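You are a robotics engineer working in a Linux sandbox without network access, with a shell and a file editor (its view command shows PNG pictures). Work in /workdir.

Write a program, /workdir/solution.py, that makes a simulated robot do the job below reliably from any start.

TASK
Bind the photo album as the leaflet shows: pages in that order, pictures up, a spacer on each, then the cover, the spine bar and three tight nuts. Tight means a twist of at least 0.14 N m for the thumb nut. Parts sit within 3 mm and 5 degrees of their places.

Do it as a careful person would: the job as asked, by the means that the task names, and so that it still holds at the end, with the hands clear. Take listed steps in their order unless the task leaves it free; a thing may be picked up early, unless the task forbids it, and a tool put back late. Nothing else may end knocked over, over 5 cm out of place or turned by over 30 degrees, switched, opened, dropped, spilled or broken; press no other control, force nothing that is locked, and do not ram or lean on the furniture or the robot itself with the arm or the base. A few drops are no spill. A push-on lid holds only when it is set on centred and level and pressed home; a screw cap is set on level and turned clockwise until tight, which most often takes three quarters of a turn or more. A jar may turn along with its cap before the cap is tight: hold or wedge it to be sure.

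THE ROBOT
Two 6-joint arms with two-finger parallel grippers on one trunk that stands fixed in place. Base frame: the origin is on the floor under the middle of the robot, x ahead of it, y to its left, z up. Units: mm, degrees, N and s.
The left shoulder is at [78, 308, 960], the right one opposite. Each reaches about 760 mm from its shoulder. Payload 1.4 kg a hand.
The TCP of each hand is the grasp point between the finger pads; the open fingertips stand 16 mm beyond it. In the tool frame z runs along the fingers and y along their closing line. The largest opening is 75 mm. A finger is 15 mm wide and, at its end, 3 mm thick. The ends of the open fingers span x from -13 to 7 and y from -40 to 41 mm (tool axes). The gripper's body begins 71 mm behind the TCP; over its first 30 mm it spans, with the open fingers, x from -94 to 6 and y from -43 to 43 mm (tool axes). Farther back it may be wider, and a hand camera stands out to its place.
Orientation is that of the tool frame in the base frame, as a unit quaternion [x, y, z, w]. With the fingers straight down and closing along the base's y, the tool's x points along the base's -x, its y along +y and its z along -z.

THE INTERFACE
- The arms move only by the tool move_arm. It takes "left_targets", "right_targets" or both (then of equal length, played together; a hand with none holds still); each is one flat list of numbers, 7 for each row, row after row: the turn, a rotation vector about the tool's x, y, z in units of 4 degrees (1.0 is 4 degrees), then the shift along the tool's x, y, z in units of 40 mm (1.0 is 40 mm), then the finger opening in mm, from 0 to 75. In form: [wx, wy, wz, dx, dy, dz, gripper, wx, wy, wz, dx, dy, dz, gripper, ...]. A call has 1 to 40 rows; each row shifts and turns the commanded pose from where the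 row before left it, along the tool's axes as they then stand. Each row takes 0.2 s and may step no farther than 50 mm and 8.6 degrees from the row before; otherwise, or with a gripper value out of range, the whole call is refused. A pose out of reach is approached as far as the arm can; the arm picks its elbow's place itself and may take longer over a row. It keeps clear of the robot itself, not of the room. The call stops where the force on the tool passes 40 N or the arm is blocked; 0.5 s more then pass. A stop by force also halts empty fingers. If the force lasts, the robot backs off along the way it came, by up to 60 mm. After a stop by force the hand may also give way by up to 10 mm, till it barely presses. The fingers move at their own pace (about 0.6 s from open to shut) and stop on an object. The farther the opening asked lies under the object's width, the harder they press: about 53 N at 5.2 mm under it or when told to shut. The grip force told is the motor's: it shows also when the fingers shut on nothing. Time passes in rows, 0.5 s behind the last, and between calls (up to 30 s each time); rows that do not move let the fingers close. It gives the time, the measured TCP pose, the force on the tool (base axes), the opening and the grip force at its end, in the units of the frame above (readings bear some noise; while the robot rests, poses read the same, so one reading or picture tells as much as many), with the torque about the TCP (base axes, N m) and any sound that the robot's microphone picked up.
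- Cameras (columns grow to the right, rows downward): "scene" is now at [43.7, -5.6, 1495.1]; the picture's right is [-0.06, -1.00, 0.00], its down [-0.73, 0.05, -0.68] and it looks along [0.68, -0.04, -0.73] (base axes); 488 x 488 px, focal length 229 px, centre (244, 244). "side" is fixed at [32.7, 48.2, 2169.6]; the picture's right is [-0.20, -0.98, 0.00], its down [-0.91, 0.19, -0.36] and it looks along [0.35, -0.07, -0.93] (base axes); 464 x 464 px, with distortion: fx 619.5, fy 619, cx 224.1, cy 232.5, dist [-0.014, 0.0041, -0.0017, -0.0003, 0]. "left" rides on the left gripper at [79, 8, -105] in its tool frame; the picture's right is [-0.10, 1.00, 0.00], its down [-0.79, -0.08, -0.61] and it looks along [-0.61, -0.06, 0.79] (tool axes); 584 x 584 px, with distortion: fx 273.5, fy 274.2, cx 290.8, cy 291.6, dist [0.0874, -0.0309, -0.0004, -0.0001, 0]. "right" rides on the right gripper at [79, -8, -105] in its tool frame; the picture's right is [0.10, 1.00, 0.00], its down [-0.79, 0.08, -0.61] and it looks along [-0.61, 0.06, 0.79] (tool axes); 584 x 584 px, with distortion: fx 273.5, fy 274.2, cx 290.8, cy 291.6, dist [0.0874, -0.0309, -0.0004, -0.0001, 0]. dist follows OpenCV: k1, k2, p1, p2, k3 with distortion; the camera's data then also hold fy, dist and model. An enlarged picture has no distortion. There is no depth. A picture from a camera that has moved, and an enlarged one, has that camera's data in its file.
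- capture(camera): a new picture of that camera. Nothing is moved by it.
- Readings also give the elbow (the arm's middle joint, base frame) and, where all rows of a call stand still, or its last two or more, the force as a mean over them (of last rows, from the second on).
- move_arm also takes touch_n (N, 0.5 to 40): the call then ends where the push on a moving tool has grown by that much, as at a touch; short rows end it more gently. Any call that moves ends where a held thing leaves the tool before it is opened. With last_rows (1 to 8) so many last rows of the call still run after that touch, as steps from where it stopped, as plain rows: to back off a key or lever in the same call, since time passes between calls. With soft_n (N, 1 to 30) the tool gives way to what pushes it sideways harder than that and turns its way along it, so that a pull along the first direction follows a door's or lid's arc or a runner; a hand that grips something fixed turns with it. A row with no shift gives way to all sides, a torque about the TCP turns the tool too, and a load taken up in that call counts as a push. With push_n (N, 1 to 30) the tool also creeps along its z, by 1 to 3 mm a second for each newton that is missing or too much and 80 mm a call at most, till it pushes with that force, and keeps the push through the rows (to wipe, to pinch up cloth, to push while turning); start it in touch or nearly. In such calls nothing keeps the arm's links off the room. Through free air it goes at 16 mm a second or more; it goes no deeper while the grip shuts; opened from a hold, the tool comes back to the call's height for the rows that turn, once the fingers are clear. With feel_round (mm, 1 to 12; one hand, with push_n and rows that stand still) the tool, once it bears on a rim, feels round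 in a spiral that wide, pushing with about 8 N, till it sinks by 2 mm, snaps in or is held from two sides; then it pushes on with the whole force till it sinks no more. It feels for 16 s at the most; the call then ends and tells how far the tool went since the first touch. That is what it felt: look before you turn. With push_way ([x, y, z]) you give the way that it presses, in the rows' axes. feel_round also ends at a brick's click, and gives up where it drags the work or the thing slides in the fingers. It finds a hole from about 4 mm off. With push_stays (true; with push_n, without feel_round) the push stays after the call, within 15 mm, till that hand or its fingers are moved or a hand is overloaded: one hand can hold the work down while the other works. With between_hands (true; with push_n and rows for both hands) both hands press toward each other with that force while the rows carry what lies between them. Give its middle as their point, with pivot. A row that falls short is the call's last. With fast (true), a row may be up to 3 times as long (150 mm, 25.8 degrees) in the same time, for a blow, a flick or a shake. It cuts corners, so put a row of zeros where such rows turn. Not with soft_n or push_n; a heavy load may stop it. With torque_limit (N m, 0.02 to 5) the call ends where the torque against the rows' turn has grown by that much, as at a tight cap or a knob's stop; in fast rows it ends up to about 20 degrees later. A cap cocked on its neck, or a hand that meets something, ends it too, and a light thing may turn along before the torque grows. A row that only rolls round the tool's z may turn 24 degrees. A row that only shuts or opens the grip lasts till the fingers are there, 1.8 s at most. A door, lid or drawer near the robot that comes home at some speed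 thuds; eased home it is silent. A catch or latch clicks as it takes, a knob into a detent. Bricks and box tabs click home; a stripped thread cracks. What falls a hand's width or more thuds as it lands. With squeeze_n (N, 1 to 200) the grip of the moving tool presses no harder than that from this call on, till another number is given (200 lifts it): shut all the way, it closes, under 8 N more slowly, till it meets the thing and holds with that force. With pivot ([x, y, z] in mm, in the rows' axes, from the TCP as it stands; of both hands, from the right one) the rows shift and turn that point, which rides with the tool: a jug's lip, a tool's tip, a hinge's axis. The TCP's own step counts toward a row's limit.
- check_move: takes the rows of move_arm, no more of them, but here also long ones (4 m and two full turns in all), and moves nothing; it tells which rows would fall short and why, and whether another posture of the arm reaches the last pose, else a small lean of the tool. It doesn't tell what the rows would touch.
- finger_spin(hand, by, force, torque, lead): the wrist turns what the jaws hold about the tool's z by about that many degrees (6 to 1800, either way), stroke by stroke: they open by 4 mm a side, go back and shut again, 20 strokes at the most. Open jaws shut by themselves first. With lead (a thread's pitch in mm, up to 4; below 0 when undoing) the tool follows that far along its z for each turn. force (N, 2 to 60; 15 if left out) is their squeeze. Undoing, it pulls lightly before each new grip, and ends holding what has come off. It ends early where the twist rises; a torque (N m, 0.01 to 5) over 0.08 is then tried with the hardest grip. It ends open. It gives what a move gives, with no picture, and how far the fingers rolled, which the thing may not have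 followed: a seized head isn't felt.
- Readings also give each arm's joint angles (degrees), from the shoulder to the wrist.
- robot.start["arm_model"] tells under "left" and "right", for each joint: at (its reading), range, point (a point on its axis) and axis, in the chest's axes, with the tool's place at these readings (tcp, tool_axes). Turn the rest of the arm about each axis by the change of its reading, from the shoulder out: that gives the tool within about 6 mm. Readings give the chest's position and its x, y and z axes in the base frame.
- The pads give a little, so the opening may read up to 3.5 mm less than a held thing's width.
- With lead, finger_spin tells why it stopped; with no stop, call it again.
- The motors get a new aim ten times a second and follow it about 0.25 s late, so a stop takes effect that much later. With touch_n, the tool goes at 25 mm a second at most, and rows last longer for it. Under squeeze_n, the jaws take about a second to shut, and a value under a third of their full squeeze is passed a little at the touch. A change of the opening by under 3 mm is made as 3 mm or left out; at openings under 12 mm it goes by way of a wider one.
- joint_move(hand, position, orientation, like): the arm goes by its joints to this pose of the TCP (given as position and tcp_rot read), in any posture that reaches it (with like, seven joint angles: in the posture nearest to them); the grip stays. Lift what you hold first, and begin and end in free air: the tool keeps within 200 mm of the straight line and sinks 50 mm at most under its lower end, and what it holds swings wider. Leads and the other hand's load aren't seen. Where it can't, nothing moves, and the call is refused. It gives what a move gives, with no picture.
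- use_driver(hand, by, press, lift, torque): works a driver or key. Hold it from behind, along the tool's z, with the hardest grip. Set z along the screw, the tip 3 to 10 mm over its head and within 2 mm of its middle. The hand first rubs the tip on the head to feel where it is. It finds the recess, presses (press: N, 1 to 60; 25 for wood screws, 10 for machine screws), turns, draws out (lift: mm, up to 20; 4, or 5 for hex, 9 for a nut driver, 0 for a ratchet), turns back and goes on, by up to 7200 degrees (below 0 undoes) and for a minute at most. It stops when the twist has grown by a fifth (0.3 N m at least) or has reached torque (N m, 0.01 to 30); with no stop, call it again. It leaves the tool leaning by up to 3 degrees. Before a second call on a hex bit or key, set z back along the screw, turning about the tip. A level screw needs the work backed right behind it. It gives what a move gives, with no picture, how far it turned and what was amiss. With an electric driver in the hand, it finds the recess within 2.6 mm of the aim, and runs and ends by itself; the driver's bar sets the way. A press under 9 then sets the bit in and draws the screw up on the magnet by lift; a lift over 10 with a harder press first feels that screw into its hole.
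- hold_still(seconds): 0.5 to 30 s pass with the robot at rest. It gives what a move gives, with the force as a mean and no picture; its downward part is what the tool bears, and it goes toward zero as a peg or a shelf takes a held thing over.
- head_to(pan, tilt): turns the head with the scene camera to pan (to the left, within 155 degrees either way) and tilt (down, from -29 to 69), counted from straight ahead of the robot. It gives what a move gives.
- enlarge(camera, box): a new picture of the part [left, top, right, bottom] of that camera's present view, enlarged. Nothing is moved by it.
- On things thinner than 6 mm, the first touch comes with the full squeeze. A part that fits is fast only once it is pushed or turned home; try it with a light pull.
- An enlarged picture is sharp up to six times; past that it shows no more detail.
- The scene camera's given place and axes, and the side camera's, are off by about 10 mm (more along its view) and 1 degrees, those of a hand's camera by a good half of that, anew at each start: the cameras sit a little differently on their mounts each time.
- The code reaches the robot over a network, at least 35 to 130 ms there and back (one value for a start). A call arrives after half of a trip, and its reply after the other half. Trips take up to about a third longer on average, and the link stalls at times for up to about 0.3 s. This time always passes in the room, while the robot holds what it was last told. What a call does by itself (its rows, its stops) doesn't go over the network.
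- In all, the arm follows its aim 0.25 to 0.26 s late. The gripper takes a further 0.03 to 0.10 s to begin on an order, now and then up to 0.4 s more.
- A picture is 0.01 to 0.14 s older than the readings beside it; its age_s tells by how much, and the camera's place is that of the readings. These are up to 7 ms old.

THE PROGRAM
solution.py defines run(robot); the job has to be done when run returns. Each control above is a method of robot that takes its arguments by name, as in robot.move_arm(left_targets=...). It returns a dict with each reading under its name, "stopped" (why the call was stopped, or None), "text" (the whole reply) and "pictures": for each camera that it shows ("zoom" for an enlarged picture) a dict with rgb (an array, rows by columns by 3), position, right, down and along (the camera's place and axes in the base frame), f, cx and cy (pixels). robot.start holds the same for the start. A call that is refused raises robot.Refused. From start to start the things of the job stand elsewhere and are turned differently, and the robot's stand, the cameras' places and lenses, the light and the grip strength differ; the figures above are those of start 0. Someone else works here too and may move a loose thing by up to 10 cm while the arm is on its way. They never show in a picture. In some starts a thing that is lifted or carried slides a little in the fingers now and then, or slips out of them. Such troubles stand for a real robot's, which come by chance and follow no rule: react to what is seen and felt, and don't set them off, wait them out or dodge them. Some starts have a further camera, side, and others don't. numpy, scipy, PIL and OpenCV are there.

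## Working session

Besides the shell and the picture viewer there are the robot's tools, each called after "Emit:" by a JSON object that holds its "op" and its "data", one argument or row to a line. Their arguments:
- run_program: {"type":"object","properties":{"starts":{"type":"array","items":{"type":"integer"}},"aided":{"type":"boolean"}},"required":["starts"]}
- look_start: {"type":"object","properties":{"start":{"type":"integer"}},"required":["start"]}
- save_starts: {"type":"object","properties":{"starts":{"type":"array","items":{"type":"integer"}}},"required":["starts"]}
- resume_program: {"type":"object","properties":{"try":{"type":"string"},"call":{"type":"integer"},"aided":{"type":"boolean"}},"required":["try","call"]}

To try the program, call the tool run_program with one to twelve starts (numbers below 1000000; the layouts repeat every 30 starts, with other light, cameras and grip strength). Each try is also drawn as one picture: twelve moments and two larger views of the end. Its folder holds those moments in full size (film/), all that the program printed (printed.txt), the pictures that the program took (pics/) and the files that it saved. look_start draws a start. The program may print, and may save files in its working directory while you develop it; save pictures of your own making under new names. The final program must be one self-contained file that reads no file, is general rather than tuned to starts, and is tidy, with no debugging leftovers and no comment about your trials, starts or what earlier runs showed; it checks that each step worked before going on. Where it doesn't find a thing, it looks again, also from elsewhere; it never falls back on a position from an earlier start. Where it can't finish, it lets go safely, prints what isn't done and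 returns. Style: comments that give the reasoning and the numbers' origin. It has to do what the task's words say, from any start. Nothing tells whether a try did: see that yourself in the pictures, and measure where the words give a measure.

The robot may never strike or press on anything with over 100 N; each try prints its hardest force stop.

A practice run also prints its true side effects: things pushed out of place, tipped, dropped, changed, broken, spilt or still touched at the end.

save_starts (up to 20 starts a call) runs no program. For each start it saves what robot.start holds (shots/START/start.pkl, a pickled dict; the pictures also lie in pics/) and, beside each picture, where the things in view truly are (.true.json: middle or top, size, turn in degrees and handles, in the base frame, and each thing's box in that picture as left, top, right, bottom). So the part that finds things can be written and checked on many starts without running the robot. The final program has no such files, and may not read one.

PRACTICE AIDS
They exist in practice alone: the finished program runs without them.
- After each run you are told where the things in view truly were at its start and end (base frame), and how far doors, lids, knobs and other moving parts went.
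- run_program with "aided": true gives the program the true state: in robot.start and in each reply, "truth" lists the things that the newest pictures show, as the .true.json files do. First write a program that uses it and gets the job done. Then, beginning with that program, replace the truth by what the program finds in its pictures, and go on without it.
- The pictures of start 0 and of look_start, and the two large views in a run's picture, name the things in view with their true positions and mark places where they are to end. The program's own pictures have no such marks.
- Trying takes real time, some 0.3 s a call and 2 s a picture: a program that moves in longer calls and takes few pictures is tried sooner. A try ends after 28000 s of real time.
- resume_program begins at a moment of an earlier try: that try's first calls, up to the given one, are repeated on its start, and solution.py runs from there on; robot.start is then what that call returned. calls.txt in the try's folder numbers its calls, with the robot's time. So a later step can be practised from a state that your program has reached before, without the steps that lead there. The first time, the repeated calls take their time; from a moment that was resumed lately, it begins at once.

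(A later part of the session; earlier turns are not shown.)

```bash
cd /workdir && ls && wc -l src/*.py && cat src/i_nuts.py
```

```text
am.py
am2.py
ba.py
build.py
chk.py
e1.py
e2.py
e3.py
e4.py
e5.py
e6.py
e7.py
e8.py
e9.py
ed.py
fake.py
fb.py
kin.py
lg
mont.py
nuts_all.pkl
nuts_true.pkl
off.py
pics
poses9.pkl
poses9b.pkl
probe.npy
probe.pkl
runs
sh.py
shots
solution.py
src
src_bak_0508
src_bak_1000
src_bak_1500
st.py
st2.py
start0
t.py
t2.py
t3.py
v
    14 src/a_head.py
    71 src/b_geom.py
   269 src/c_vision.py
   126 src/d_things.py
    69 src/dev.py
   339 src/e_arm.py
   173 src/f_bench.py
   246 src/g_survey.py
   269 src/h_stack.py
   352 src/i_nuts.py
   102 src/j_run.py
    16 src/x1.py
     7 src/x2.py
    10 src/x3.py
    62 src/x4.py
    34 src/x5.py
    17 src/x6.py
    45 src/x7.py
    10 src/x8.py
   110 src/x_base.py
  2341 total
# ---------------------------------------------------------------- the nuts
# No hand can stand upright over the posts, so it leans and goes round the nut, stroke by stroke.

def nut_grip(lean, roll=0, pad=(-1, 0, 12)):
    """The hand's pose on a nut, with the point `pad` between the fingers in the middle of its head."""
    return shift(z=10) @ leaning(lean) @ turn(z=roll) @ inv(shift(*pad))


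# At this lean the fingers' far edge is upright and clears the other nuts; their tips stay 4 mm over the bar.
SCREWING = nut_grip(40, pad=(-0.5, 0, 13))
# With the camera on top, the fingertips reach under the album's fore-edge; a roll spares the wrist.
CARRYING = [SCREWING, nut_grip(20), nut_grip(0), nut_grip(0, 180), nut_grip(20, 180), nut_grip(30, 180),
            *(nut_grip(lean, roll, (3, 0, 14)) for lean in (30, 37) for roll in (180, 165, 195, 150, 210)),
            *(shift(z=1) @ nut_grip(lean, roll, (3, 0, 14)) for lean in (25, 30, 35) for roll in (30, -30))]
ASTRIDE = 30.0      # the opening that leaves 5 mm on either side of a nut
PITCH = 1.0         # a nut meets the thread 4 mm under the post's tip and is home six turns later
TWIST = 0.2         # N m; 0.14 are asked for, and the rest allows for the joints' friction


class Reach(NamedTuple):
    """A way for a hand to a nut that stands on a level face."""
    merit: float
    arm: Arm = None
    grip: np.ndarray = None
    angle: float = 0.0               # the hand's heading
    approach: np.ndarray = None      # from the nut to where the hand begins its straight way
    posture: np.ndarray = None       # the joint angles there


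def best_reach(bench, arms, nut, place, grips):
    """The plainest way to a nut at a place that keeps within the arm's limits and off other things."""
    best = Reach(-99.0)
    rooms = {arm: bench.surroundings(arm, but=[nut]) for arm in arms}
    for grip, arm in itertools.product(grips, arms):
        hands = {angle: shift(*place) @ turn(z=angle) @ grip for angle in range(-165, 181, 15)}
        postures = {angle: arm.posture(hand) for angle, hand in hands.items()}
        for angle, q in sorted(postures.items(), key=lambda item: -arm.ease(item[1])):
            for approach in (45 * UP, rot((0, 0, angle)) @ (-45, 0, 10)):
                if min(arm.ease(q), AMPLE) <= best.merit:
                    break
                path = arm.trace([shift(*approach * s) @ hands[angle] for s in (0, 0.2, 0.45, 0.7, 1)], q)
                merit = path and min(AMPLE, *(min(arm.ease(q), 2 * rooms[arm](q, ASTRIDE) + 5) for q in path))
                if path and merit > best.merit:
                    best = Reach(merit, arm, grip, angle, approach, path[-1])
        if best.merit >= AMPLE:
            break
    return best


def by_the_jig(nut):
    x, y, _ = nut.T[:3, 3]
    return -175 < x < 60 and abs(y) < 135


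def see_nut(bench, arm, nut, spread, loose=False):
    """Measures a nut at the fingers in an enlarged picture; if the jig hides it, the last measurement stands."""
    if hidden(nut.middle[None], (arm.hand @ arm.mount)[:3, 3], bench.things(but=[nut]), np.zeros((0, 4)))[0] and nut.T[2, 3] < 0:
        return
    view = bench.look(arm, nut.middle, margin=25 if loose else 18)
    if bench.locate([view], [nut], spread, rounds=2, wider=16 * spread if loose else None) < 0.4:
        raise Trouble('a nut is not where it should be')


def go_before(bench, nut, reach, opening):
    """Brings a hand to where its straight way to a nut begins, and measures the nut from there."""
    arm = reach.arm
    arm.grip = opening
    bench.travel(arm, reach.posture)
    if by_the_jig(nut):
        bench.fix(arm, bench.look(arm, JIG.skin()))
    # The nut's heading means nothing, so it is counted as the hand's.
    nut.T = shift(*nut.T[:3, 3]) @ turn(z=reach.angle)
    see_nut(bench, arm, nut, doubt((0.3, 0.3, 0.01), (4, 4, 2)), loose=True)


def raking(nut, angle, roll, ahead, height):
    """The hand on its side and wide open, with its lower fingertip so far ahead of a nut's middle and over its top.

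    That finger lies just flat enough to pass under the pages' tabs, as a flatter one brings the wrist too low."""
    tip = shift(*nut.T[:3, 3]) @ turn(z=angle) @ shift(ahead, 0, 14 + height)
    lean = max(90 - np.degrees(np.arctan2(20, tip[0, 3] + 143)), 55)
    return tip @ leaning(lean) @ turn(z=roll) @ shift(-0.5, 40 * np.sign(roll), -15.5)


def rake_out(bench, nut):
    """Draws a nut out from under the album by the far rim of its top; pulled by any nearer point, it tips over."""
    depths = np.linspace(-160 - nut.T[0, 3], 9, 6)
    best = Reach(-99.0)
    for arm, angle, roll in itertools.product(bench.arms, (0, 15, -15, 30, -30), (90, -90)):
        room = bench.surroundings(arm, but=[nut])
        way_in = [raking(nut, angle, roll, ahead, 2) for ahead in depths]
        q = arm.posture(way_in[0])
        path = arm.margin(q) > 0 and arm.trace(way_in, q)
        merit = path and min(AMPLE, *(min(arm.ease(q) - 2, 2 * room(q, 75) + 5) for q in path))
        if path and merit > best.merit:
            best, rake = Reach(merit, arm, angle=angle, posture=q), functools.partial(raking, nut, angle, roll)
            log('rake', nut.T[:3, 3], arm.side, round(merit, 1), angle, roll, [round(arm.ease(q)) for q in path], [round(room(q, 75)) for q in path])  # dev
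    if best.merit < -3:
        raise Trouble('a nut is out of reach')
    arm = best.arm
    go_before(bench, nut, best, 75.0)
    for part_way in (depths[1:4], depths[4:]):
        arm.line(*(rake(ahead, 2) for ahead in part_way), step=8)
        arm.home_in(rake(part_way[-1], 2), within=1.5, tries=2)
        log('  hover', offset(rake(part_way[-1], 2), arm.hand), arm.force)  # dev
    # An aim 9 mm too deep is a push of about 2 N.
    arm.line(rake(14, 1), rake(14, -9), step=4)
    log('  pressed', offset(rake(14, 0), arm.hand), arm.force)  # dev
    dump('press', bench.look(arm, nut.middle, margin=40), [nut.thing])  # dev
    pull = max(nut.T[0, 3] + 145, 15)
    for ahead in np.linspace(14, 14 - pull, 6)[1:]:
        arm.line(rake(ahead, 0) if 0 else shift(z=-9) @ rake(ahead, 0), step=4)
        log('  dragged', ahead, offset(rake(ahead, 0), arm.hand), arm.force)  # dev
        dump('drag', bench.look(arm, nut.middle + (ahead - 14, 0, 0), margin=40), [nut.thing])  # dev
    arm.line(rake(14 - pull, 8), rake(-6 - pull, 14), step=6)
    nut.T = nut.T @ shift(x=-pull)
    see_nut(bench, arm, nut, doubt(0.01, (4, 4, 1)), loose=True)
    bench.park(arm)


def pick_nut(bench, nut, reach):
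    arm = reach.arm
    go_before(bench, nut, reach, ASTRIDE)
    grasp(arm, nut, reach.grip, reach.approach, 20)
    arm.take(nut)
    arm.line(shift(z=4) @ arm.hand, shift(*reach.approach) @ arm.hand, step=8)
    bench.locate([bench.look(arm, nut.middle, margin=18)], [nut], doubt((1, 1, 0.01), 3), rounds=2)
    log('nut lifted', arm.opening, inv(nut.in_hand)[:3, 3])  # dev


def relay(bench, nut, takers):
    """Puts a nut down where each of these arms can take it with the grip for screwing."""
    reach = best_reach(bench, bench.arms, nut, nut.T[:3, 3], CARRYING)
    if reach.merit < 0 and nut.T[0, 3] < -80:
        rake_out(bench, nut)
        reach = best_reach(bench, bench.arms, nut, nut.T[:3, 3], CARRYING)
    if reach.merit < -3:
        raise Trouble('a nut is out of reach')
    others = np.array([other.middle for other in bench.loose_nuts if other is not nut]).reshape(-1, 3)
    places = [np.array([x, y, TABLE]) for x in range(-290, -189, 25) for y in range(-125, 176, 25)]
    middle = apply(reach.arm.base, (330, 0, 0))[:2]      # both arms reach best straight before the robot
    best, goal = Reach(-99.0), None
    for place in sorted(places, key=lambda place: np.linalg.norm(place[:2] - middle)):
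        if best.merit < AMPLE and (np.linalg.norm(others - place, axis=1) > 55).all():
            down = best_reach(bench, [reach.arm], nut, place, [reach.grip])
            merit = min(down.merit + 4 * (reach.grip is not SCREWING), AMPLE)
            for arm in takers:
                merit = merit if merit <= best.merit else min(merit, best_reach(bench, [arm], nut, place, [SCREWING]).merit)
            if merit > best.merit:
                best, goal = down._replace(merit=merit), place
    log('relay', nut.T[:3, 3], reach.arm.side, round(reach.merit, 1), reach.angle, [reach.grip is g for g in CARRYING].index(True), reach.approach, '->', goal, round(best.merit, 1), best.angle)  # dev
    if best.merit < -3:
        raise Trouble('there is no place to put a nut down')
    pick_nut(bench, nut, reach)
    arm, down = reach.arm, shift(*goal) @ turn(z=best.angle) @ inv(nut.in_hand)
    bench.travel(arm, shift(*best.approach) @ down)
    # The aim lies 2 mm deep, which on this soft arm is no more than a touch.
    arm.line(shift(z=5) @ down, shift(z=-2) @ down, step=6)
    arm.open(ASTRIDE)
    nut.T = shift(*goal)
    arm.line(shift(*best.approach) @ arm.hand, step=8)
    bench.park(arm)
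    if bench.locate([bench.look(points=nut.middle, margin=30)], [nut], doubt(0.01, (3, 3, 0.1)), rounds=2) < 0.35:
        raise Trouble('a nut is not where it was put')


def clear_nuts(bench):
    """Finds the nuts, and moves those that stand by the jig out of the way of the hand and the pages."""
    seek_nuts(bench)
    for nut in filter(by_the_jig, bench.loose_nuts):
        relay(bench, nut, bench.arms)


def fetch_nut(bench, arm):
    """Picks up the loose nut that an arm reaches best; one that it reaches badly is first brought nearer."""
    reach, nut = max(((best_reach(bench, [arm], nut, nut.T[:3, 3], [SCREWING]), nut) for nut in bench.loose_nuts),
                     key=lambda item: item[0].merit)
    log('fetch nut', arm.side, nut.T[:3, 3], round(reach.merit, 1), reach.angle)  # dev
    if reach.merit < 5:
        relay(bench, nut, [arm])
        reach = best_reach(bench, [arm], nut, nut.T[:3, 3], [SCREWING])
    pick_nut(bench, nut, reach)


def best_sweep(bench, post, nut):
    """The arm that can turn a nut on this post farthest, with its first and last heading."""
    sweeps = []
    for arm in bench.arms:
        room = bench.surroundings(arm, but=[nut])

        def fits(angle):
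            low, high = (arm.posture(shift(*post + z * UP) @ turn(z=angle) @ SCREWING) for z in (bench.height, TIP + 10))
            return min(arm.ease(low), arm.ease(high)) > 5 and room(low, ASTRIDE) > 0

        for good, angles in itertools.groupby(range(130, -131, -5), fits):
            sweeps += [(arm, list(angles))] if good else []
    log('sweeps', [(a.side, s[0], s[-1]) for a, s in sweeps])  # dev
    arm, angles = max(sweeps, key=lambda sweep: len(sweep[1]), default=(None, []))
    if len(angles) < 6:
        raise Trouble('no arm reaches over a post')
    spare = max(angles[0] - angles[-1] - 140, 0) / 2
    return arm, angles[0] - spare, angles[-1] + spare


def fix_on_posts(bench, arm):
    """Tells the hand's place by the posts' ends; from half way through a sweep its camera sees all three."""
    view = bench.look(arm, np.vstack([POSTS + 35 * UP, POSTS + 60 * UP]), margin=15)
    marks, slack = list(bench.marks.values()), doubt(0.15, 1.5)
    # Bare ends have so few edges that they also fit 2 mm off; the spine bar gives a first hold on them.
    if all(mark.shape is POST_END for mark in marks) and bench.fix(arm, view, marks + bench.stack[-1:], 0.5, doubt(0.25, 1.7)):
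        slack = 0.0
    if not bench.fix(arm, view, marks, slack=slack):
        raise Trouble(f'the {arm.side} camera does not make out the posts')


def put_on(bench, arm, post, angle):
    """Sets the held nut on a post, where it sinks by 4 mm before the threads meet."""
    nut = arm.held

    def over(height, ahead=0.0, twist=0.0):
        return shift(*post + (TIP + height) * UP) @ turn(z=angle) @ shift(x=ahead) @ turn(z=twist) @ inv(nut.in_hand)

    def measure_nut(loose=False):
        fix_on_posts(bench, arm)
        see_nut(bench, arm, nut, doubt((1, 1, 0.01), 1.5), loose)
        log('  nut at', rot((0, 0, -angle)) @ (nut.T[:3, 3] - post), rotvec(rot((0, 0, -angle)) @ nut.T[:3, :3]))  # dev

    bench.travel(arm, over(22))
    measure_nut(loose=True)
    # The fingers centre the nut crosswise; what is in doubt is its place along the camera's view.
    for ahead in (0, 0, 1, -1, 2, -2):
        for height in (12, 7):
            arm.rebase()
            arm.line(over(height, ahead), step=20)
        measure_nut()
        for height in (2.5, -5):
            arm.rebase()
            arm.line(over(height, ahead), step=20)
        log('peck', ahead, rot((0, 0, -angle)) @ (nut.T[:3, 3] - post), arm.force)  # dev
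        # A twist back and forth under a light push lets the nut slide down the chamfer.
        arm.line(over(-7, ahead, 7), over(-8, ahead), step=20)
        measure_nut()
        if nut.T[2, 3] < TIP - 2.5 and np.linalg.norm(nut.T[:2, 3] - post[:2]) < 2.5:
            return
        arm.line(shift(z=14) @ arm.hand, step=7)
    raise Trouble('a nut does not go on its post')


def come_to(bench, arm, nut, angle):
    """Brings the open fingers down round a nut that is on its post."""
    arm.grip, nut.T = ASTRIDE, shift(*nut.T[:3, 3]) @ turn(z=angle)
    bench.travel(arm, shift(z=30) @ nut.T @ SCREWING)
    fix_on_posts(bench, arm)
    see_nut(bench, arm, nut, doubt(0.01, (1, 1, 2)))
    arm.line(nut.T @ SCREWING, step=8)
    truth(bench, arm, nut)  # dev


def go_round(arm, base, angle, **options):
    """Carries the hand to a heading, round the upright axis of a nut whose base is at this point."""
    grip = inv(arm.held.in_hand) if arm.held else SCREWING
    start = heading(arm.hand @ inv(grip))
    angles = np.linspace(start, angle, int(abs(angle - start) / 7.8) + 2)[1:]
    return arm.line(*(shift(*base) @ turn(z=a) @ grip for a in angles), step=40, spin=7.9, **options)


def take_hold(bench, arm, nut, first, last, bias, look):
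    """Swings the open fingers back to the first heading and grips the nut on its post anew.

    A stretched arm answers small corrections by chance, but ends the same swing at the same spot
    each time. So what it misses by is added to `bias`, and after a wide miss it swings again."""
    for attempt in range(6):
        if attempt:
            go_round(arm, nut.T[:3, 3] + bias, last)
        go_round(arm, nut.T[:3, 3] + bias, first)
        nut.T = shift(*nut.T[:3, 3]) @ turn(z=first)
        if look or attempt > 1:
            see_nut(bench, arm, nut, doubt(0.01, (1, 1, 1.5)))
        miss = offset(arm.hand, nut.T @ SCREWING)[3:]
        log('  miss', miss, 'bias', bias)  # dev
        bias += np.clip(0.8 * miss, -4, 4)
        if abs(miss).max() < 1.8 + 0.3 * attempt:
            # The pads slip at about 0.007 N m for each newton: gently while the nut should run free, then firmly.
            arm.shut(20 if nut.turns < 5.2 else 45 if nut.turns < 7 else 200)
            log('  shut', offset(arm.hand, nut.T @ SCREWING)[3:], arm.opening)  # dev
            if arm.grips(nut) and offset(nut.T @ SCREWING, arm.hand)[5] < 3:
                return arm.take(nut)
            log('  MISGRIP', arm.opening)  # dev
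            arm.open(ASTRIDE)
    raise Trouble('a nut cannot be gripped on its post')


def screw_down(bench, arm, nut, first, last):
    """Turns a nut clockwise, stroke by stroke, until it has twice withstood the twist and is seen to be home."""
    stops, bias = 0, np.zeros(3)
    for stroke in range(int(10 * 360 / (first - last))):
        if not arm.held:
            take_hold(bench, arm, nut, first, last, bias, look=stroke % 4 == 1)
        base, begin = nut.T[:3, 3].copy(), heading(nut.T)
        # The hand bears down a little, so that the thread takes and the album isn't lifted.
        stops = stops + 1 if go_round(arm, base - 2 * UP, last, torque_limit=TWIST) else 0
        turns = (begin - heading(nut.T)) / 360
        nut.turns += turns
        log('stroke', stroke, 'stops', stops, 'turned', round(turns * 360), round(nut.turns, 2), base, arm.force, arm.torque, arm.opening, arm.reply[arm.side + '_grip_force'])  # dev
        arm.open(ASTRIDE)
        nut.T = shift(*base - turns * PITCH * UP)
        if stops: truth(bench, arm, nut)  # dev
        if stops >= 2:
            go_round(arm, nut.T[:3, 3] + bias, (first + last) / 2)
            fix_on_posts(bench, arm)
            see_nut(bench, arm, nut, doubt(0.01, 1.5))
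            log('  nut at', nut.T[:3, 3])  # dev
            if nut.T[2, 3] < bench.height + 0.5:
                return
    raise Trouble('a nut does not get tight')


def look_at_post(bench, k):
    """After a mishap: notes whether a nut is on the post with the number k; the loose ones have to be sought anew."""
    nut = bench.mounted.pop(k, None) or Part('nut', NUT, None)
    bench.parts = [part for part in bench.parts if part not in bench.loose_nuts]
    bench.marks[k] = Part('post', POST_END, shift(*POSTS[k] + bench.height * UP))
    nut.T = shift(*POSTS[k] + (bench.height + max(5 - nut.turns * PITCH, -1)) * UP)
    if bench.locate([bench.look(points=nut.middle, margin=30)], [nut], doubt(0.01, (0.7, 0.7, 2)), rounds=2) > SEEN:
        bench.parts.append(nut)
        bench.mounted[k] = nut
        del bench.marks[k]


def fasten(bench, k, again):
    """Screws a nut tight on the post with the number k; one that is there already is tightened."""
    if again:
        look_at_post(bench, k)
    post, nut = POSTS[k], bench.mounted.get(k)
    arm, first, last = best_sweep(bench, post, nut)
    middle = (first + last) / 2
    log('fasten', k, arm.side, first, last)  # dev
    if nut:
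        come_to(bench, arm, nut, middle)
    else:
        if not bench.loose_nuts:
            seek_nuts(bench)
        fetch_nut(bench, arm)
        put_on(bench, arm, post, middle)
        nut = bench.mounted[k] = arm.held
    bench.marks.pop(k, None)
    screw_down(bench, arm, nut, first, last)
    # A tight nut has pressed the stack together by about 1 mm.
    bench.marks[k], nut.T = nut, shift(*post + (bench.height - 1) * UP)
    arm.line(shift(z=30) @ arm.hand, step=8)
    bench.park(arm)
```

```bash
cd /workdir && ./lg 040_start68 | tail -60
```

```text
  locate page [0.02] [ 0.06 -0.   -0.    0.01  0.05 -0.  ] [0.81 0.1  0.29 0.92 0.81 0.2 ] #25
  locate page [0.56] [ 0.09  0.   -0.25  0.81  0.61 -0.  ] [0.42 0.1  0.2  0.5  0.51 0.2 ] #26
  locate page [0.66] [-0.01 -0.   -0.02  0.07  0.08 -0.  ] [0.4  0.1  0.18 0.49 0.5  0.2 ] #27
  locate page [0.72] [-0.35  0.02 -0.07  0.59 -0.37  0.01] [0.34 0.1  0.18 0.5  0.43 0.2 ] #28
  locate page [0.6] [ 0.65  0.01 -0.1  -0.11 -0.39 -0.  ] [0.28 0.1  0.19 0.57 0.35 0.2 ] #29
  locate page [0.65] [-0.02  0.   -0.06 -0.14 -0.31  0.  ] [0.3  0.1  0.17 0.56 0.37 0.2 ] #30
  locate page [0.62] [-0.05  0.01 -0.04 -0.38  0.   -0.01] [0.18 0.1  0.16 0.57 0.23 0.2 ] #31
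[('page', array([4.68, 4.28, 3.83], dtype=float32)), ('page', array([4.02, 4.26, 4.57], dtype=float32)), ('page', array([4.85, 4.75, 4.05], dtype=float32)), ('cover', array([4.09, 3.81, 3.64], dtype=float32)), ('page', array([4.37, 4.19, 4.53], dtype=float32)), ('page', array([4.64, 4.07, 3.99], dtype=float32)), ('page', array([4.42, 4.77, 4.48], dtype=float32))] #32
  locate leaflet [0.55] [ 0.03  0.89 -0.1   1.01  1.56  1.12] [0.12 0.23 0.15 0.39 0.14 0.3 ] #33
leaflet 0.92 [161.01  51.75 -35.67] 8 [3 1 5 2 0 4] [0.08 0.09 0.04 0.07 0.05 0.02] [1.44 1.47 1.84 0.92 0.95 1.04]
mount left 0.8 [ 0.07  0.01 -0.1   0.24 -1.91  3.81] #34
  fix left 0.71 [ -2.86  -4.39  -1.61   1.34 -13.97  12.68] [0.34 0.3  0.24 0.98 1.29 1.25] #35
  fix left 0.71 [-0.12  0.1  -0.16  0.65  0.78 -0.33] [0.1  0.1  0.09 0.37 0.44 0.36] #36
  fix left 0.61 [ 0.32 -0.31  0.31  0.33  4.88  0.12] [0.07 0.1  0.07 0.33 0.16 0.23] #37
  fix left 0.66 [-0.04  0.02 -0.11 -0.34 -0.13  0.73] [0.08 0.07 0.06 0.19 0.21 0.26] #38
mount right 0.81 [ 0.01 -0.11 -0.06  3.56 -2.71 -0.97] #39
  fix right 0.77 [ 4.86 -3.26 -1.68 -0.79 11.3  10.63] [0.31 0.25 0.2  0.84 1.12 1.13] #40
  fix right 0.78 [ 0.04  0.13  0.02  0.48 -0.18  0.26] [0.1  0.09 0.08 0.34 0.41 0.35] #41
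  fix right 0.78 [-0.48  0.05 -0.31  0.19 -3.09  1.46] [0.07 0.09 0.07 0.31 0.17 0.27] #42
  fix right 0.76 [ 0.05 -0.11  0.07 -0.26 -1.3   0.1 ] [0.07 0.07 0.05 0.17 0.19 0.22] #43
CHECKPOINT ready call 45 real 57
nuts [(array([-198.,  300.]), np.float64(0.62)), (array([-246.,  240.]), np.float64(0.61))]
  locate nut [0.43] [ 0.    0.   -0.    0.01 -0.66 -0.  ] [0.01 0.01 0.01 0.29 0.26 0.1 ] #44
  locate nut [0.6] [0.   0.   0.   0.42 0.93 0.  ] [0.01 0.01 0.01 0.23 0.21 0.1 ] #45
  fix left 0.59 [ 0.09 -0.2  -0.06  0.25  0.44  1.2 ] [0.15 0.14 0.14 0.44 0.27 0.3 ] #46
nuts [(array([-100.,    8.]), np.float64(0.56))]
  locate nut [0.61] [ 0.   -0.   -0.    2.12 -0.62  0.01] [0.01 0.01 0.01 0.25 0.12 0.1 ] #47
NUTS [array([-197.99,  299.34,  -40.  ]), array([-245.58,  240.93,  -40.  ]), array([-97.88,   7.38, -39.99])]
rake [-97.88   7.38 -39.99] left 7.2 0 90 [14, 20, 24, 24, 22, 13] [15, 15, 15, 7, 4, 1]
  fix left 0.62 [ 0.47 -0.13  0.6   1.47  1.13  1.02] [0.09 0.08 0.06 0.2  0.11 0.22] #48
  locate nut [0.56] [ 0.    0.    0.   -0.72  0.29 -0.24] [0.3  0.29 0.01 1.27 0.8  1.24] #49
  hover [ 0.06  0.29 -0.05  0.39 -1.08  0.2 ] [ 0.   2.  -1.6]
  hover [ 1.02  0.14  0.23 -1.3   2.33 -1.3 ] [-5.2  5.7  4.1]
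  pressed [ 1.4  -1.27  1.54 -5.81  2.33 -0.83] [-8.6  3.3  7.6] #50
  dragged 4.719648585072473 [-0.47 -2.17  1.26  0.23  0.03  0.28] [ 1.6 -1.4 -3.2] #51
  dragged -4.560702829855053 [-1.19 -1.79  0.26  3.02 -4.39  1.02] [0.1 0.2 0.2] #52
  dragged -13.84105424478258 [-1.6  -2.2   0.28  4.95 -5.3   1.75] [ 1.6 -0.2 -0.6] #53
  dragged -23.121405659710106 [-0.57 -0.75  0.3   0.6  -3.2  -3.35] [ 1.4 -0.5 -0.1] #54
  dragged -32.40175707463763 [-0.15  0.33  0.01 -1.49 -0.97 -9.52] [ 1.2 -1.7 -0.8] #55
  locate nut [0.03] [ 0.   -0.    0.    0.76  0.39  0.01] [0.01 0.01 0.01 0.81 0.76 0.95] #56
CHECKPOINT p0 call 87 real 148
=== PART 0 page clock 122.7 call 87
CRASH Traceback (most recent call last):
  File "solution.py", line 2038, in run
    _run(robot); log('DONE', 'call', _CALLS[0], 'real', round(time.time() - _T0))
    ~~~~^^^^^^^
  File "solution.py", line 1955, in run
    bind(bench, to_do)
    ~~~~^^^^^^^^^^^^^^
  File "solution.py", line 1936, in bind
    persist(bench, functools.partial(stack, bench, part))
    ~~~~~~~^^^^^^^^^^^^^^^^^^^^^^^^^^^^^^^^^^^^^^^^^^^^^^
  File "solution.py", line 2032, in persist
    def persist(bench, step): step(False)
                              ~~~~^^^^^^^
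  File "solution.py", line 2031, in stack
    def stack(*a): raise KeyError('enough')
                   ^^^^^^^^^^^^^^^^^^^^^^^^
KeyError: 'enough'
```

```bash
cd /workdir && cat sh.py && rm -f v/m.png && python sh.py 040_start68 480 3 -50 -51 -52 -53 -54 -55 && ls v
```

```text
"""sh.py RUN size cols n1 n2 ... : overlays of dumped views -> v/m.png ; negative n = without overlay"""
exec(open('/workdir/off.py').read())
ims=[]
for n in map(int,sys.argv[4:]):
    v,th=dview(sys.argv[1],abs(n)); im=draw(v,th if n>0 else [],2,gain=min(2.2,215/np.percentile(v.rgb,99)))
    cv2.putText(im,str(abs(n)),(8,40),0,1.3,(255,255,0),3); ims.append(im)
save('m',ims,int(sys.argv[3]),int(sys.argv[2]))
a.png
b.png
m.png
m17.png
m2.png
m6.png
r0_jig.png
r0_leaf.png
r0_lfing.png
r0_lstrip.png
r0_rack.png
r0_rfing.png
r0_rpage.png
r0_scene.png
r0_tile0.png
r0_tile1.png
r0_tile2.png
r1_jig.png
r1_leaf.png
r1_lfing.png
r1_lstrip.png
r1_rack.png
r1_rfing.png
r1_rpage.png
r1_scene.png
r1_tile0.png
r1_tile1.png
r1_tile2.png
r3_jig.png
r3_leaf.png
r3_lfing.png
r3_lstrip.png
r3_rack.png
r3_rfing.png
r3_rpage.png
r3_scene.png
r3_tile0.png
r3_tile1.png
r3_tile2.png
r5_jig.png
r5_leaf.png
r5_lfing.png
r5_lstrip.png
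r5_rack.png
r5_rfing.png
r5_rpage.png
r5_scene.png
r5_tile0.png
r5_tile1.png
r5_tile2.png
```

```bash
cd /workdir && cat src/e_arm.py
```

```text
# ---------------------------------------------------------------- the arms

class Trouble(Exception):
    """A step that could not be done."""


JOINTS = [0, 1, 3, 4, 5, 6]      # the third of the seven readings belongs to no joint


PLATE_EDGE = 155, 850            # x and z of the upper front edge of the plate that bears the arms
AMPLE = 8.0                      # an ease (see Arm.ease) that leaves nothing to be wished for


def aside(swing):
    """Joint angles that hold a hand high, and swung outward by an angle."""
    return np.array([-swing, 5.0, 105, 78, 90, -swing])


def leaning(angle):
    """The hand pointing down, and by an angle ahead along x, with its fingers closing along y."""
    return turn(y=-angle) @ axes(-UP, Y_AXIS)


class Chain:
    """The nominal kinematics of one arm, in the base frame."""

    def __init__(self, model, chest):
        self.at = np.array(model['at'])[JOINTS]
        self.low, self.high = np.array(model['range'], float)[JOINTS].T
        self.low[2] = 20      # the elbow is straight at 14 degrees and must not come near it
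        self.points = apply(chest, np.array(model['point'])[JOINTS])
        self.axes = unit(np.array(model['axis'])[JOINTS]) @ chest[:3, :3].T
        self.tool = chest @ pose(Rotation.from_matrix(np.transpose(model['tool_axes'])).as_matrix(), model['tcp'])

    def links(self, q):
        """The tool's pose, and a point and the axis of each joint."""
        R, p, points, directions = np.eye(3), np.zeros(3), [], []
        for step, point, axis in zip(rot(self.axes * (q - self.at)[:, None]), self.points, self.axes):
            points.append(R @ point + p)
            directions.append(R @ axis)
            R = R @ step
            p = points[-1] - R @ point
        return pose(R, p) @ self.tool, np.array(points), np.array(directions)

    def solve(self, T, q):
        """Joint angles near q that give the pose T, whatever their limits; None if there are none."""
        scale = np.array([3.0, 3, 3, 1, 1, 1])
        for _ in range(40):
            tool, points, directions = self.links(q)
            error = offset(tool, T) * scale
            if abs(error).max() < 0.02:
                return q
            J = twists(directions, points, tool[:3, 3]) * scale[:, None]
            step = np.linalg.solve(J.T @ J + 0.01 * np.eye(6), J.T @ error)
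            q = q + step * min(1, 20 / abs(step).max())
        return None


def twists(directions, points, at):
    """How a pose at a place turns and shifts for one degree about each of these axes (columns)."""
    return np.vstack([directions.T, np.radians(np.cross(directions, at - points)).T])


def finger_shape(opening):
    """The outline of the fingers as their own camera sees it, in the tool frame."""
    shape = Shape()
    for s in (-1, 1):
        for a, b, normal in (((5.0, 3.7, 11.6), (5.8, 7.3, -11.9), X_AXIS),
                             ((8.2, 6.7, -16.3), (9.6, 17.2, -43.5), X_AXIS),
                             ((6.7, 0.5, 13.2), (6.6, 2.5, 13.3), X_AXIS),
                             ((4.2, 0.25, 16.2), (-2.9, 0.2, 16.1), -s * Y_AXIS),
                             ((-9.2, -0.2, 13.2), (-51.7, 2.3, -35.5), -s * Y_AXIS)):
            shape.line(*((np.add(end, (0, opening / 2, 0)) * (1, s, 1)) for end in (a, b)), normal, step=0.7)
    return shape


@functools.lru_cache
def hand_balls(opening):
    """The hand as balls (x, y, z, radius) in the tool frame."""
    balls = []
    # Each finger is a wedge: at the depth z it reaches from x = far to 7 and is 2 r thick.
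    for z, far, r in ((14, -7, 2), (10, -11, 2.2), (5, -16, 2.6), (0, -20, 3), (-6, -26, 3.5), (-13, -33, 4),
                      (-21, -42, 5.5), (-31, -55, 7.5), (-44, -80, 11), (-60, -94, 16)):
        for x in np.linspace(far + r, 7 - r, int((7 - far) / (1.6 * r)) + 1):
            balls += [(x, s * (opening / 2 + r), z, r) for s in (-1, 1)]
    balls += [(x, y, -84, 20) for x in np.linspace(-76, -12, 4) for y in np.linspace(-27, 27, 3)]      # the body
    balls += [(-44, 0, z, 36) for z in (-120, -145, -170)]                                            # its motor
    balls += [(x, 0, -125, 12) for x in range(0, 80, 18)] + [(86, 0, -114, 24)]                       # the camera
    return np.array(balls)


class Arm:
    """One arm, moved in the world's frame by a model of where its hand truly is.

    The readings are the motors'; the hand lies some millimetres and degrees from them. The model
    has 28 numbers, which a Kalman filter learns from what the hand's camera sees: the pose of the
    arm's base (6), the joints' zeros (6), their sag under the hand's weight (3), the play of the
    first joint (1), the camera's seat (6), and a rest (6) that is forgotten as the hand travels."""

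    BASE, ZEROS, SAG, PLAY, SEAT, REST = slice(0, 6), slice(6, 12), slice(12, 15), 15, slice(16, 22), slice(22, 28)
    # Means and spreads as found by fitting the model to several arms; the fourth joint errs most.
    MEAN = np.r_[np.zeros(6), 0, 0.5, 0, 2.0, 0, 0, 0, 0.5, 0.5, 0.12, np.zeros(12)]
    SPREAD = np.r_[1, 1, 1.2, 15, 12, 10, 0.7, 1, 1, 2.2, 1.7, 1, 0.3, 0.4, 0.4, 0.04,
                   0.4, 0.4, 0.4, 1, 1, 1, 0.15, 0.15, 0.15, 0.7, 0.7, 0.7]
    # How far (degrees) each joint stays behind its aim by friction; the first one's play is included.
    SLACK = np.array([0.25, 0.25, 0.3, 0.3, 0.2, 0.15])

    def __init__(self, robot, side):
        start = robot.start
        self.robot, self.side, self.sign = robot, side, 1 if side == 'left' else -1
        self.chain = Chain(start['arm_model'][side], pose(np.transpose(start['chest axes']), start['chest position']))
        self.base = np.eye(4)
        self.state, self.spread = self.MEAN.copy(), np.diag(self.SPREAD ** 2)
        self.sense, self.trim, self.lag = np.zeros(6), np.zeros(6), 0.0
        self.grip, self.held = 75.0, None
        self.q = np.array(start[side + '_joint angles'])[JOINTS]
        self.read(start)
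        self.aim, self.goal, self.parked = self.reading, self.q, aside(np.clip(-self.q[0], 20, 45))
        self.mount = inv(self.reading) @ camera_pose(start['pictures'][side])

    # ---- the model

    def read(self, reply):
        self.reply = reply
        self.reading = pose(Rotation.from_quat(reply[self.side + '_tcp_rot']).as_matrix(), reply[self.side + '_position'])
        self.opening = reply[self.side + '_opening']
        self.force = np.array(reply[self.side + '_contact_force'])
        self.torque = np.array(reply[self.side + '_torque'])
        angles = np.array(reply[self.side + '_joint angles'])[JOINTS]
        # The TCP's position is read more finely than the angles of the three large joints.
        tool, points, directions = self.chain.links(angles)
        J = twists(directions, points, tool[:3, 3]) / np.array([0.1, 0.1, 0.1, 0.2, 0.2, 0.2])[:, None]
        error = offset(tool, self.reading) / np.array([0.1, 0.1, 0.1, 0.2, 0.2, 0.2])
        self.arrive(angles + np.linalg.solve(J.T @ J + np.eye(6) / 0.06 ** 2, J.T @ error))

    def arrive(self, q):
        """Takes note that the motors have come to the angles q."""
        self.lag = np.clip(self.lag + (q[0] - self.q[0]) / max(self.state[self.PLAY], 0.03), -1, 1)
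        keep = np.ones(28)
        keep[self.REST] = np.exp(-abs(q - self.q).max() / 12)
        self.state = self.state * keep
        self.spread = self.spread * np.outer(keep, keep) + np.diag((1 - keep ** 2) * self.SPREAD ** 2)
        self.q = q
        self.carry_load()

    def carry_load(self):
        if self.held:
            self.held.T = self.hand @ self.held.in_hand

    def loads(self, q):
        """The lever (100 mm) of the hand's weight about the second, fourth and fifth joint, as columns."""
        tool, points, directions = self.chain.links(q)
        lever = -np.cross(directions, apply(tool, (-25, 0, -85)) - points)[:, 2] / 100
        return np.diag(lever - (0, 4, 0, 0, 0, 0))[:, [1, 3, 4]]

    def bends(self, q):
        return self.state[self.ZEROS] + self.loads(q) @ self.state[self.SAG]

    def mounted(self):
        """The pose of the nominal arm's base in the world, and that of the hand on its tool."""
        seat = self.state[self.SEAT]
        return self.base @ motion(self.state[self.BASE], self.chain.points[0]), pose(rot(seat[:3]), seat[3:])

    def links(self, q):
        base, seat = self.mounted()
        tool, points, directions = self.chain.links(q + self.bends(q))
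        hand = base @ tool @ seat
        return motion(self.state[self.REST], hand[:3, 3]) @ hand, apply(base, points), directions @ base[:3, :3].T

    @property
    def angles(self):
        """The joint angles now, with the first joint's play taken out."""
        return self.q - np.eye(6)[0] * self.lag * self.state[self.PLAY]

    @property
    def hand(self):
        return self.links(self.angles)[0]

    def solve(self, T, seed=None):
        """The joint angles that bring the hand to the world pose T, or None."""
        seed = self.goal if seed is None else np.asarray(seed, float)
        base, seat = self.mounted()
        q = self.chain.solve(inv(base) @ inv(motion(self.state[self.REST], T[:3, 3])) @ T @ inv(seat), seed)
        return None if q is None else q - self.bends(q - self.bends(q))

    def posture(self, T):
        """The joint angles for a world pose that keep farthest from the joints' limits."""
        seeds = [0, 50, 80, 20, 90, 0], [50, 60, 110, -60, 140, 90], [50, 60, 110, -60, 40, -90]
        return max((self.solve(T, seed) for seed in (self.goal, *seeds)), key=self.margin)

    def margin(self, q):
        """How far the arm is from the nearest of its limits, in degrees or in steps of 2 mm."""
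        if q is None:
            return -99.0
        # The robot keeps its wrist, the hand's motor and the camera this far off its base plate.
        tool, points, _ = self.chain.links(q)
        places = np.vstack([points[3], apply(tool, [(-44, 0, -167), (86, 0, -114), (-94, 0, -75)])])
        room = np.linalg.norm(np.maximum(places[:, ::2] - PLATE_EDGE, 0), axis=1) - (63, 48, 36, 42)
        return min(*(q - self.chain.low), *(self.chain.high - q), *(room / 2))

    def ease(self, q):
        """The margin, in which a stretched elbow counts too: under 50 degrees the hand's height is unsteady."""
        return -99.0 if q is None else min(self.margin(q), (q[2] - self.chain.low[2]) / 4)

    def sensitivity(self):
        """How the hand's pose changes with each number of the model."""
        hand, points, directions = self.links(self.angles)
        at, R, B = hand[:3, 3], hand[:3, :3], self.base[:3, :3]
        J = twists(directions, points, at)
        return np.hstack([twists(B.T, points[:1], at), np.vstack([0 * B, B]), J, J @ self.loads(self.q),
                          -self.lag * J[:, :1], np.kron(np.eye(2), R), np.eye(6)])

    def doubt(self):
        J = self.sensitivity()
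        return J @ self.spread @ J.T + doubt(0.05, 0.2)

    def learn(self, hand, spread):
        """Takes in that the hand was seen at this pose, with this doubt left."""
        before = self.doubt()
        gain = self.spread @ self.sensitivity().T @ np.linalg.inv(before)
        for _ in range(3):
            self.state = self.state + gain @ offset(self.hand, hand)
        after = np.linalg.inv(np.linalg.inv(before) + np.linalg.inv(spread + doubt(0.03, 0.1)))
        self.spread = self.spread - gain @ (before - after) @ gain.T
        self.carry_load()

    def balls(self, q=None, opening=None, seen_by_own=False):
        """The hand and the arm as balls in the world; the hand's camera doesn't hide its own view."""
        hand, points, directions = self.links(self.angles if q is None else q)
        own = hand_balls(round(self.opening if opening is None else opening))
        own = own[own[:, 0] < 10] if seen_by_own else own
        arm = np.vstack([np.linspace(points[1], points[2], 5), np.linspace(points[2], points[3], 7),
                         points[4], points[4] + 0.7 * (points[4] - apply(hand, (-44, 0, -167)))])
        return np.vstack([np.c_[apply(hand, own[:, :3]), own[:, 3]], np.c_[arm, np.full(len(arm), 44.0)]])

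    # ---- moving

    def follow(self, path, grip=None, **options):
        """Moves through a list of joint angles; tells whether a limit on the torque ended the move.

        Each aim lies ahead of its goal by the joint's slack, on the side toward which it moves."""
        self.grip = self.grip if grip is None else float(grip)
        aims, last = [self.aim], self.goal
        for q in path:
            self.sense = np.clip(self.sense + (q - last) / 0.1, -1, 1)
            self.trim = self.trim * np.exp(-abs(q - last).max() / 25)
            lead = self.trim + self.sense * self.SLACK
            n, longest = 0, 1.0
            while longest >= 1:      # rows of at most 30 mm and 8 degrees
                n = int(n * longest) + 1
                poses = [self.chain.links(last + (q - last) * (i + 1) / n + lead)[0] for i in range(n)]
                longest = max(max(np.divide(gap(a, b), (30, 8))) for a, b in zip(aims[-1:] + poses, poses))
            aims += poses
            last = q
        self.goal = last
        for k in range(1, len(aims), 40):
            steps = [inv(a) @ b for a, b in zip(aims[k - 1:k + 39], aims[k:k + 40])]
            rows = [float(v) for D in steps for v in (*rotvec(D[:3, :3]) / 4, *D[:3, 3] / 40, self.grip)]
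            reply = self.robot.move_arm(**{self.side + '_targets': rows}, **options)
            if len(path) > 1 and not reply['stopped']:
                self.arrive(path[-2])
            self.read(reply)
            self.aim = aims[-1]
            if reply['stopped']:
                log('STOPPED', self.side, reply['stopped'], self.force, self.opening)  # dev
                self.aim, self.goal = self.reading, self.angles
                self.sense, self.trim = np.zeros(6), np.zeros(6)
                self.refresh()
                if 'torque' not in reply['stopped']:
                    raise Trouble(f'the {self.side} arm was stopped')
                return True
        self.check_load()
        return False

    def trace(self, poses, seed=None):
        """The joint angles along a list of world poses, or None where the arm cannot follow them."""
        path = [self.goal if seed is None else seed]
        for T in poses:
            path.append(self.solve(T, path[-1]))
            if self.margin(path[-1]) < 0:
                return None
        return path[1:]

    def line(self, *corners, step=15.0, spin=5.0, **options):
        """Moves the hand along straight lines through these poses, at most `step` mm and `spin` degrees a row."""
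        poses = []
        for A, B in itertools.pairwise([self.links(self.goal)[0], *corners]):
            n = int(max(np.divide(gap(A, B), (step, spin)))) + 1
            poses += [blend(A, B, (i + 1) / n) for i in range(n)]
        path = self.trace(poses)
        if path is None:
            raise Trouble(f'the {self.side} arm cannot reach far enough')
        return self.follow(path, **options)

    def rebase(self):
        """Lets the next move count from where the arm has come to, not from where it was sent."""
        self.trim = np.clip(self.trim + self.goal - self.angles, -1.2, 1.2)
        self.goal = self.angles

    def home_in(self, T, points=((0, 0, 0),), within=0.8, tries=5):
        """Corrects the hand by its readings until these points of it are that near their places."""
        for _ in range(tries):
            if np.linalg.norm(apply(self.hand, points) - apply(T, points), axis=1).max() < within:
                break
            self.rebase()
            self.line(T)

    def refresh(self):
        """Reads the arm anew: it creeps a little after each move."""
        self.read(self.robot.hold_still(seconds=0.5))
        self.check_load()

    # ---- holding

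    def grips(self, part):
        """Whether the fingers have stopped at the part's width; the pads give by up to 3.5 mm."""
        return -3.5 < self.opening - part.width < 1.2

    def check_load(self):
        if self.held and self.opening < self.held.width - 3.5:
            part, self.held = self.held, None
            raise Trouble(f'the {part.name} has slipped from the {self.side} hand')

    def take(self, part):
        self.held, part.in_hand = part, inv(self.hand) @ part.T

    def shut(self, squeeze):
        self.follow([self.goal], grip=0, squeeze_n=squeeze)

    def open(self, opening):
        self.held = None
        self.follow([self.goal], grip=min(opening, 75))


def camera_pose(picture):
    R = np.transpose([picture['right'], picture['down'], picture['along']])
    return pose(Rotation.from_matrix(R).as_matrix(), picture['position'])
```

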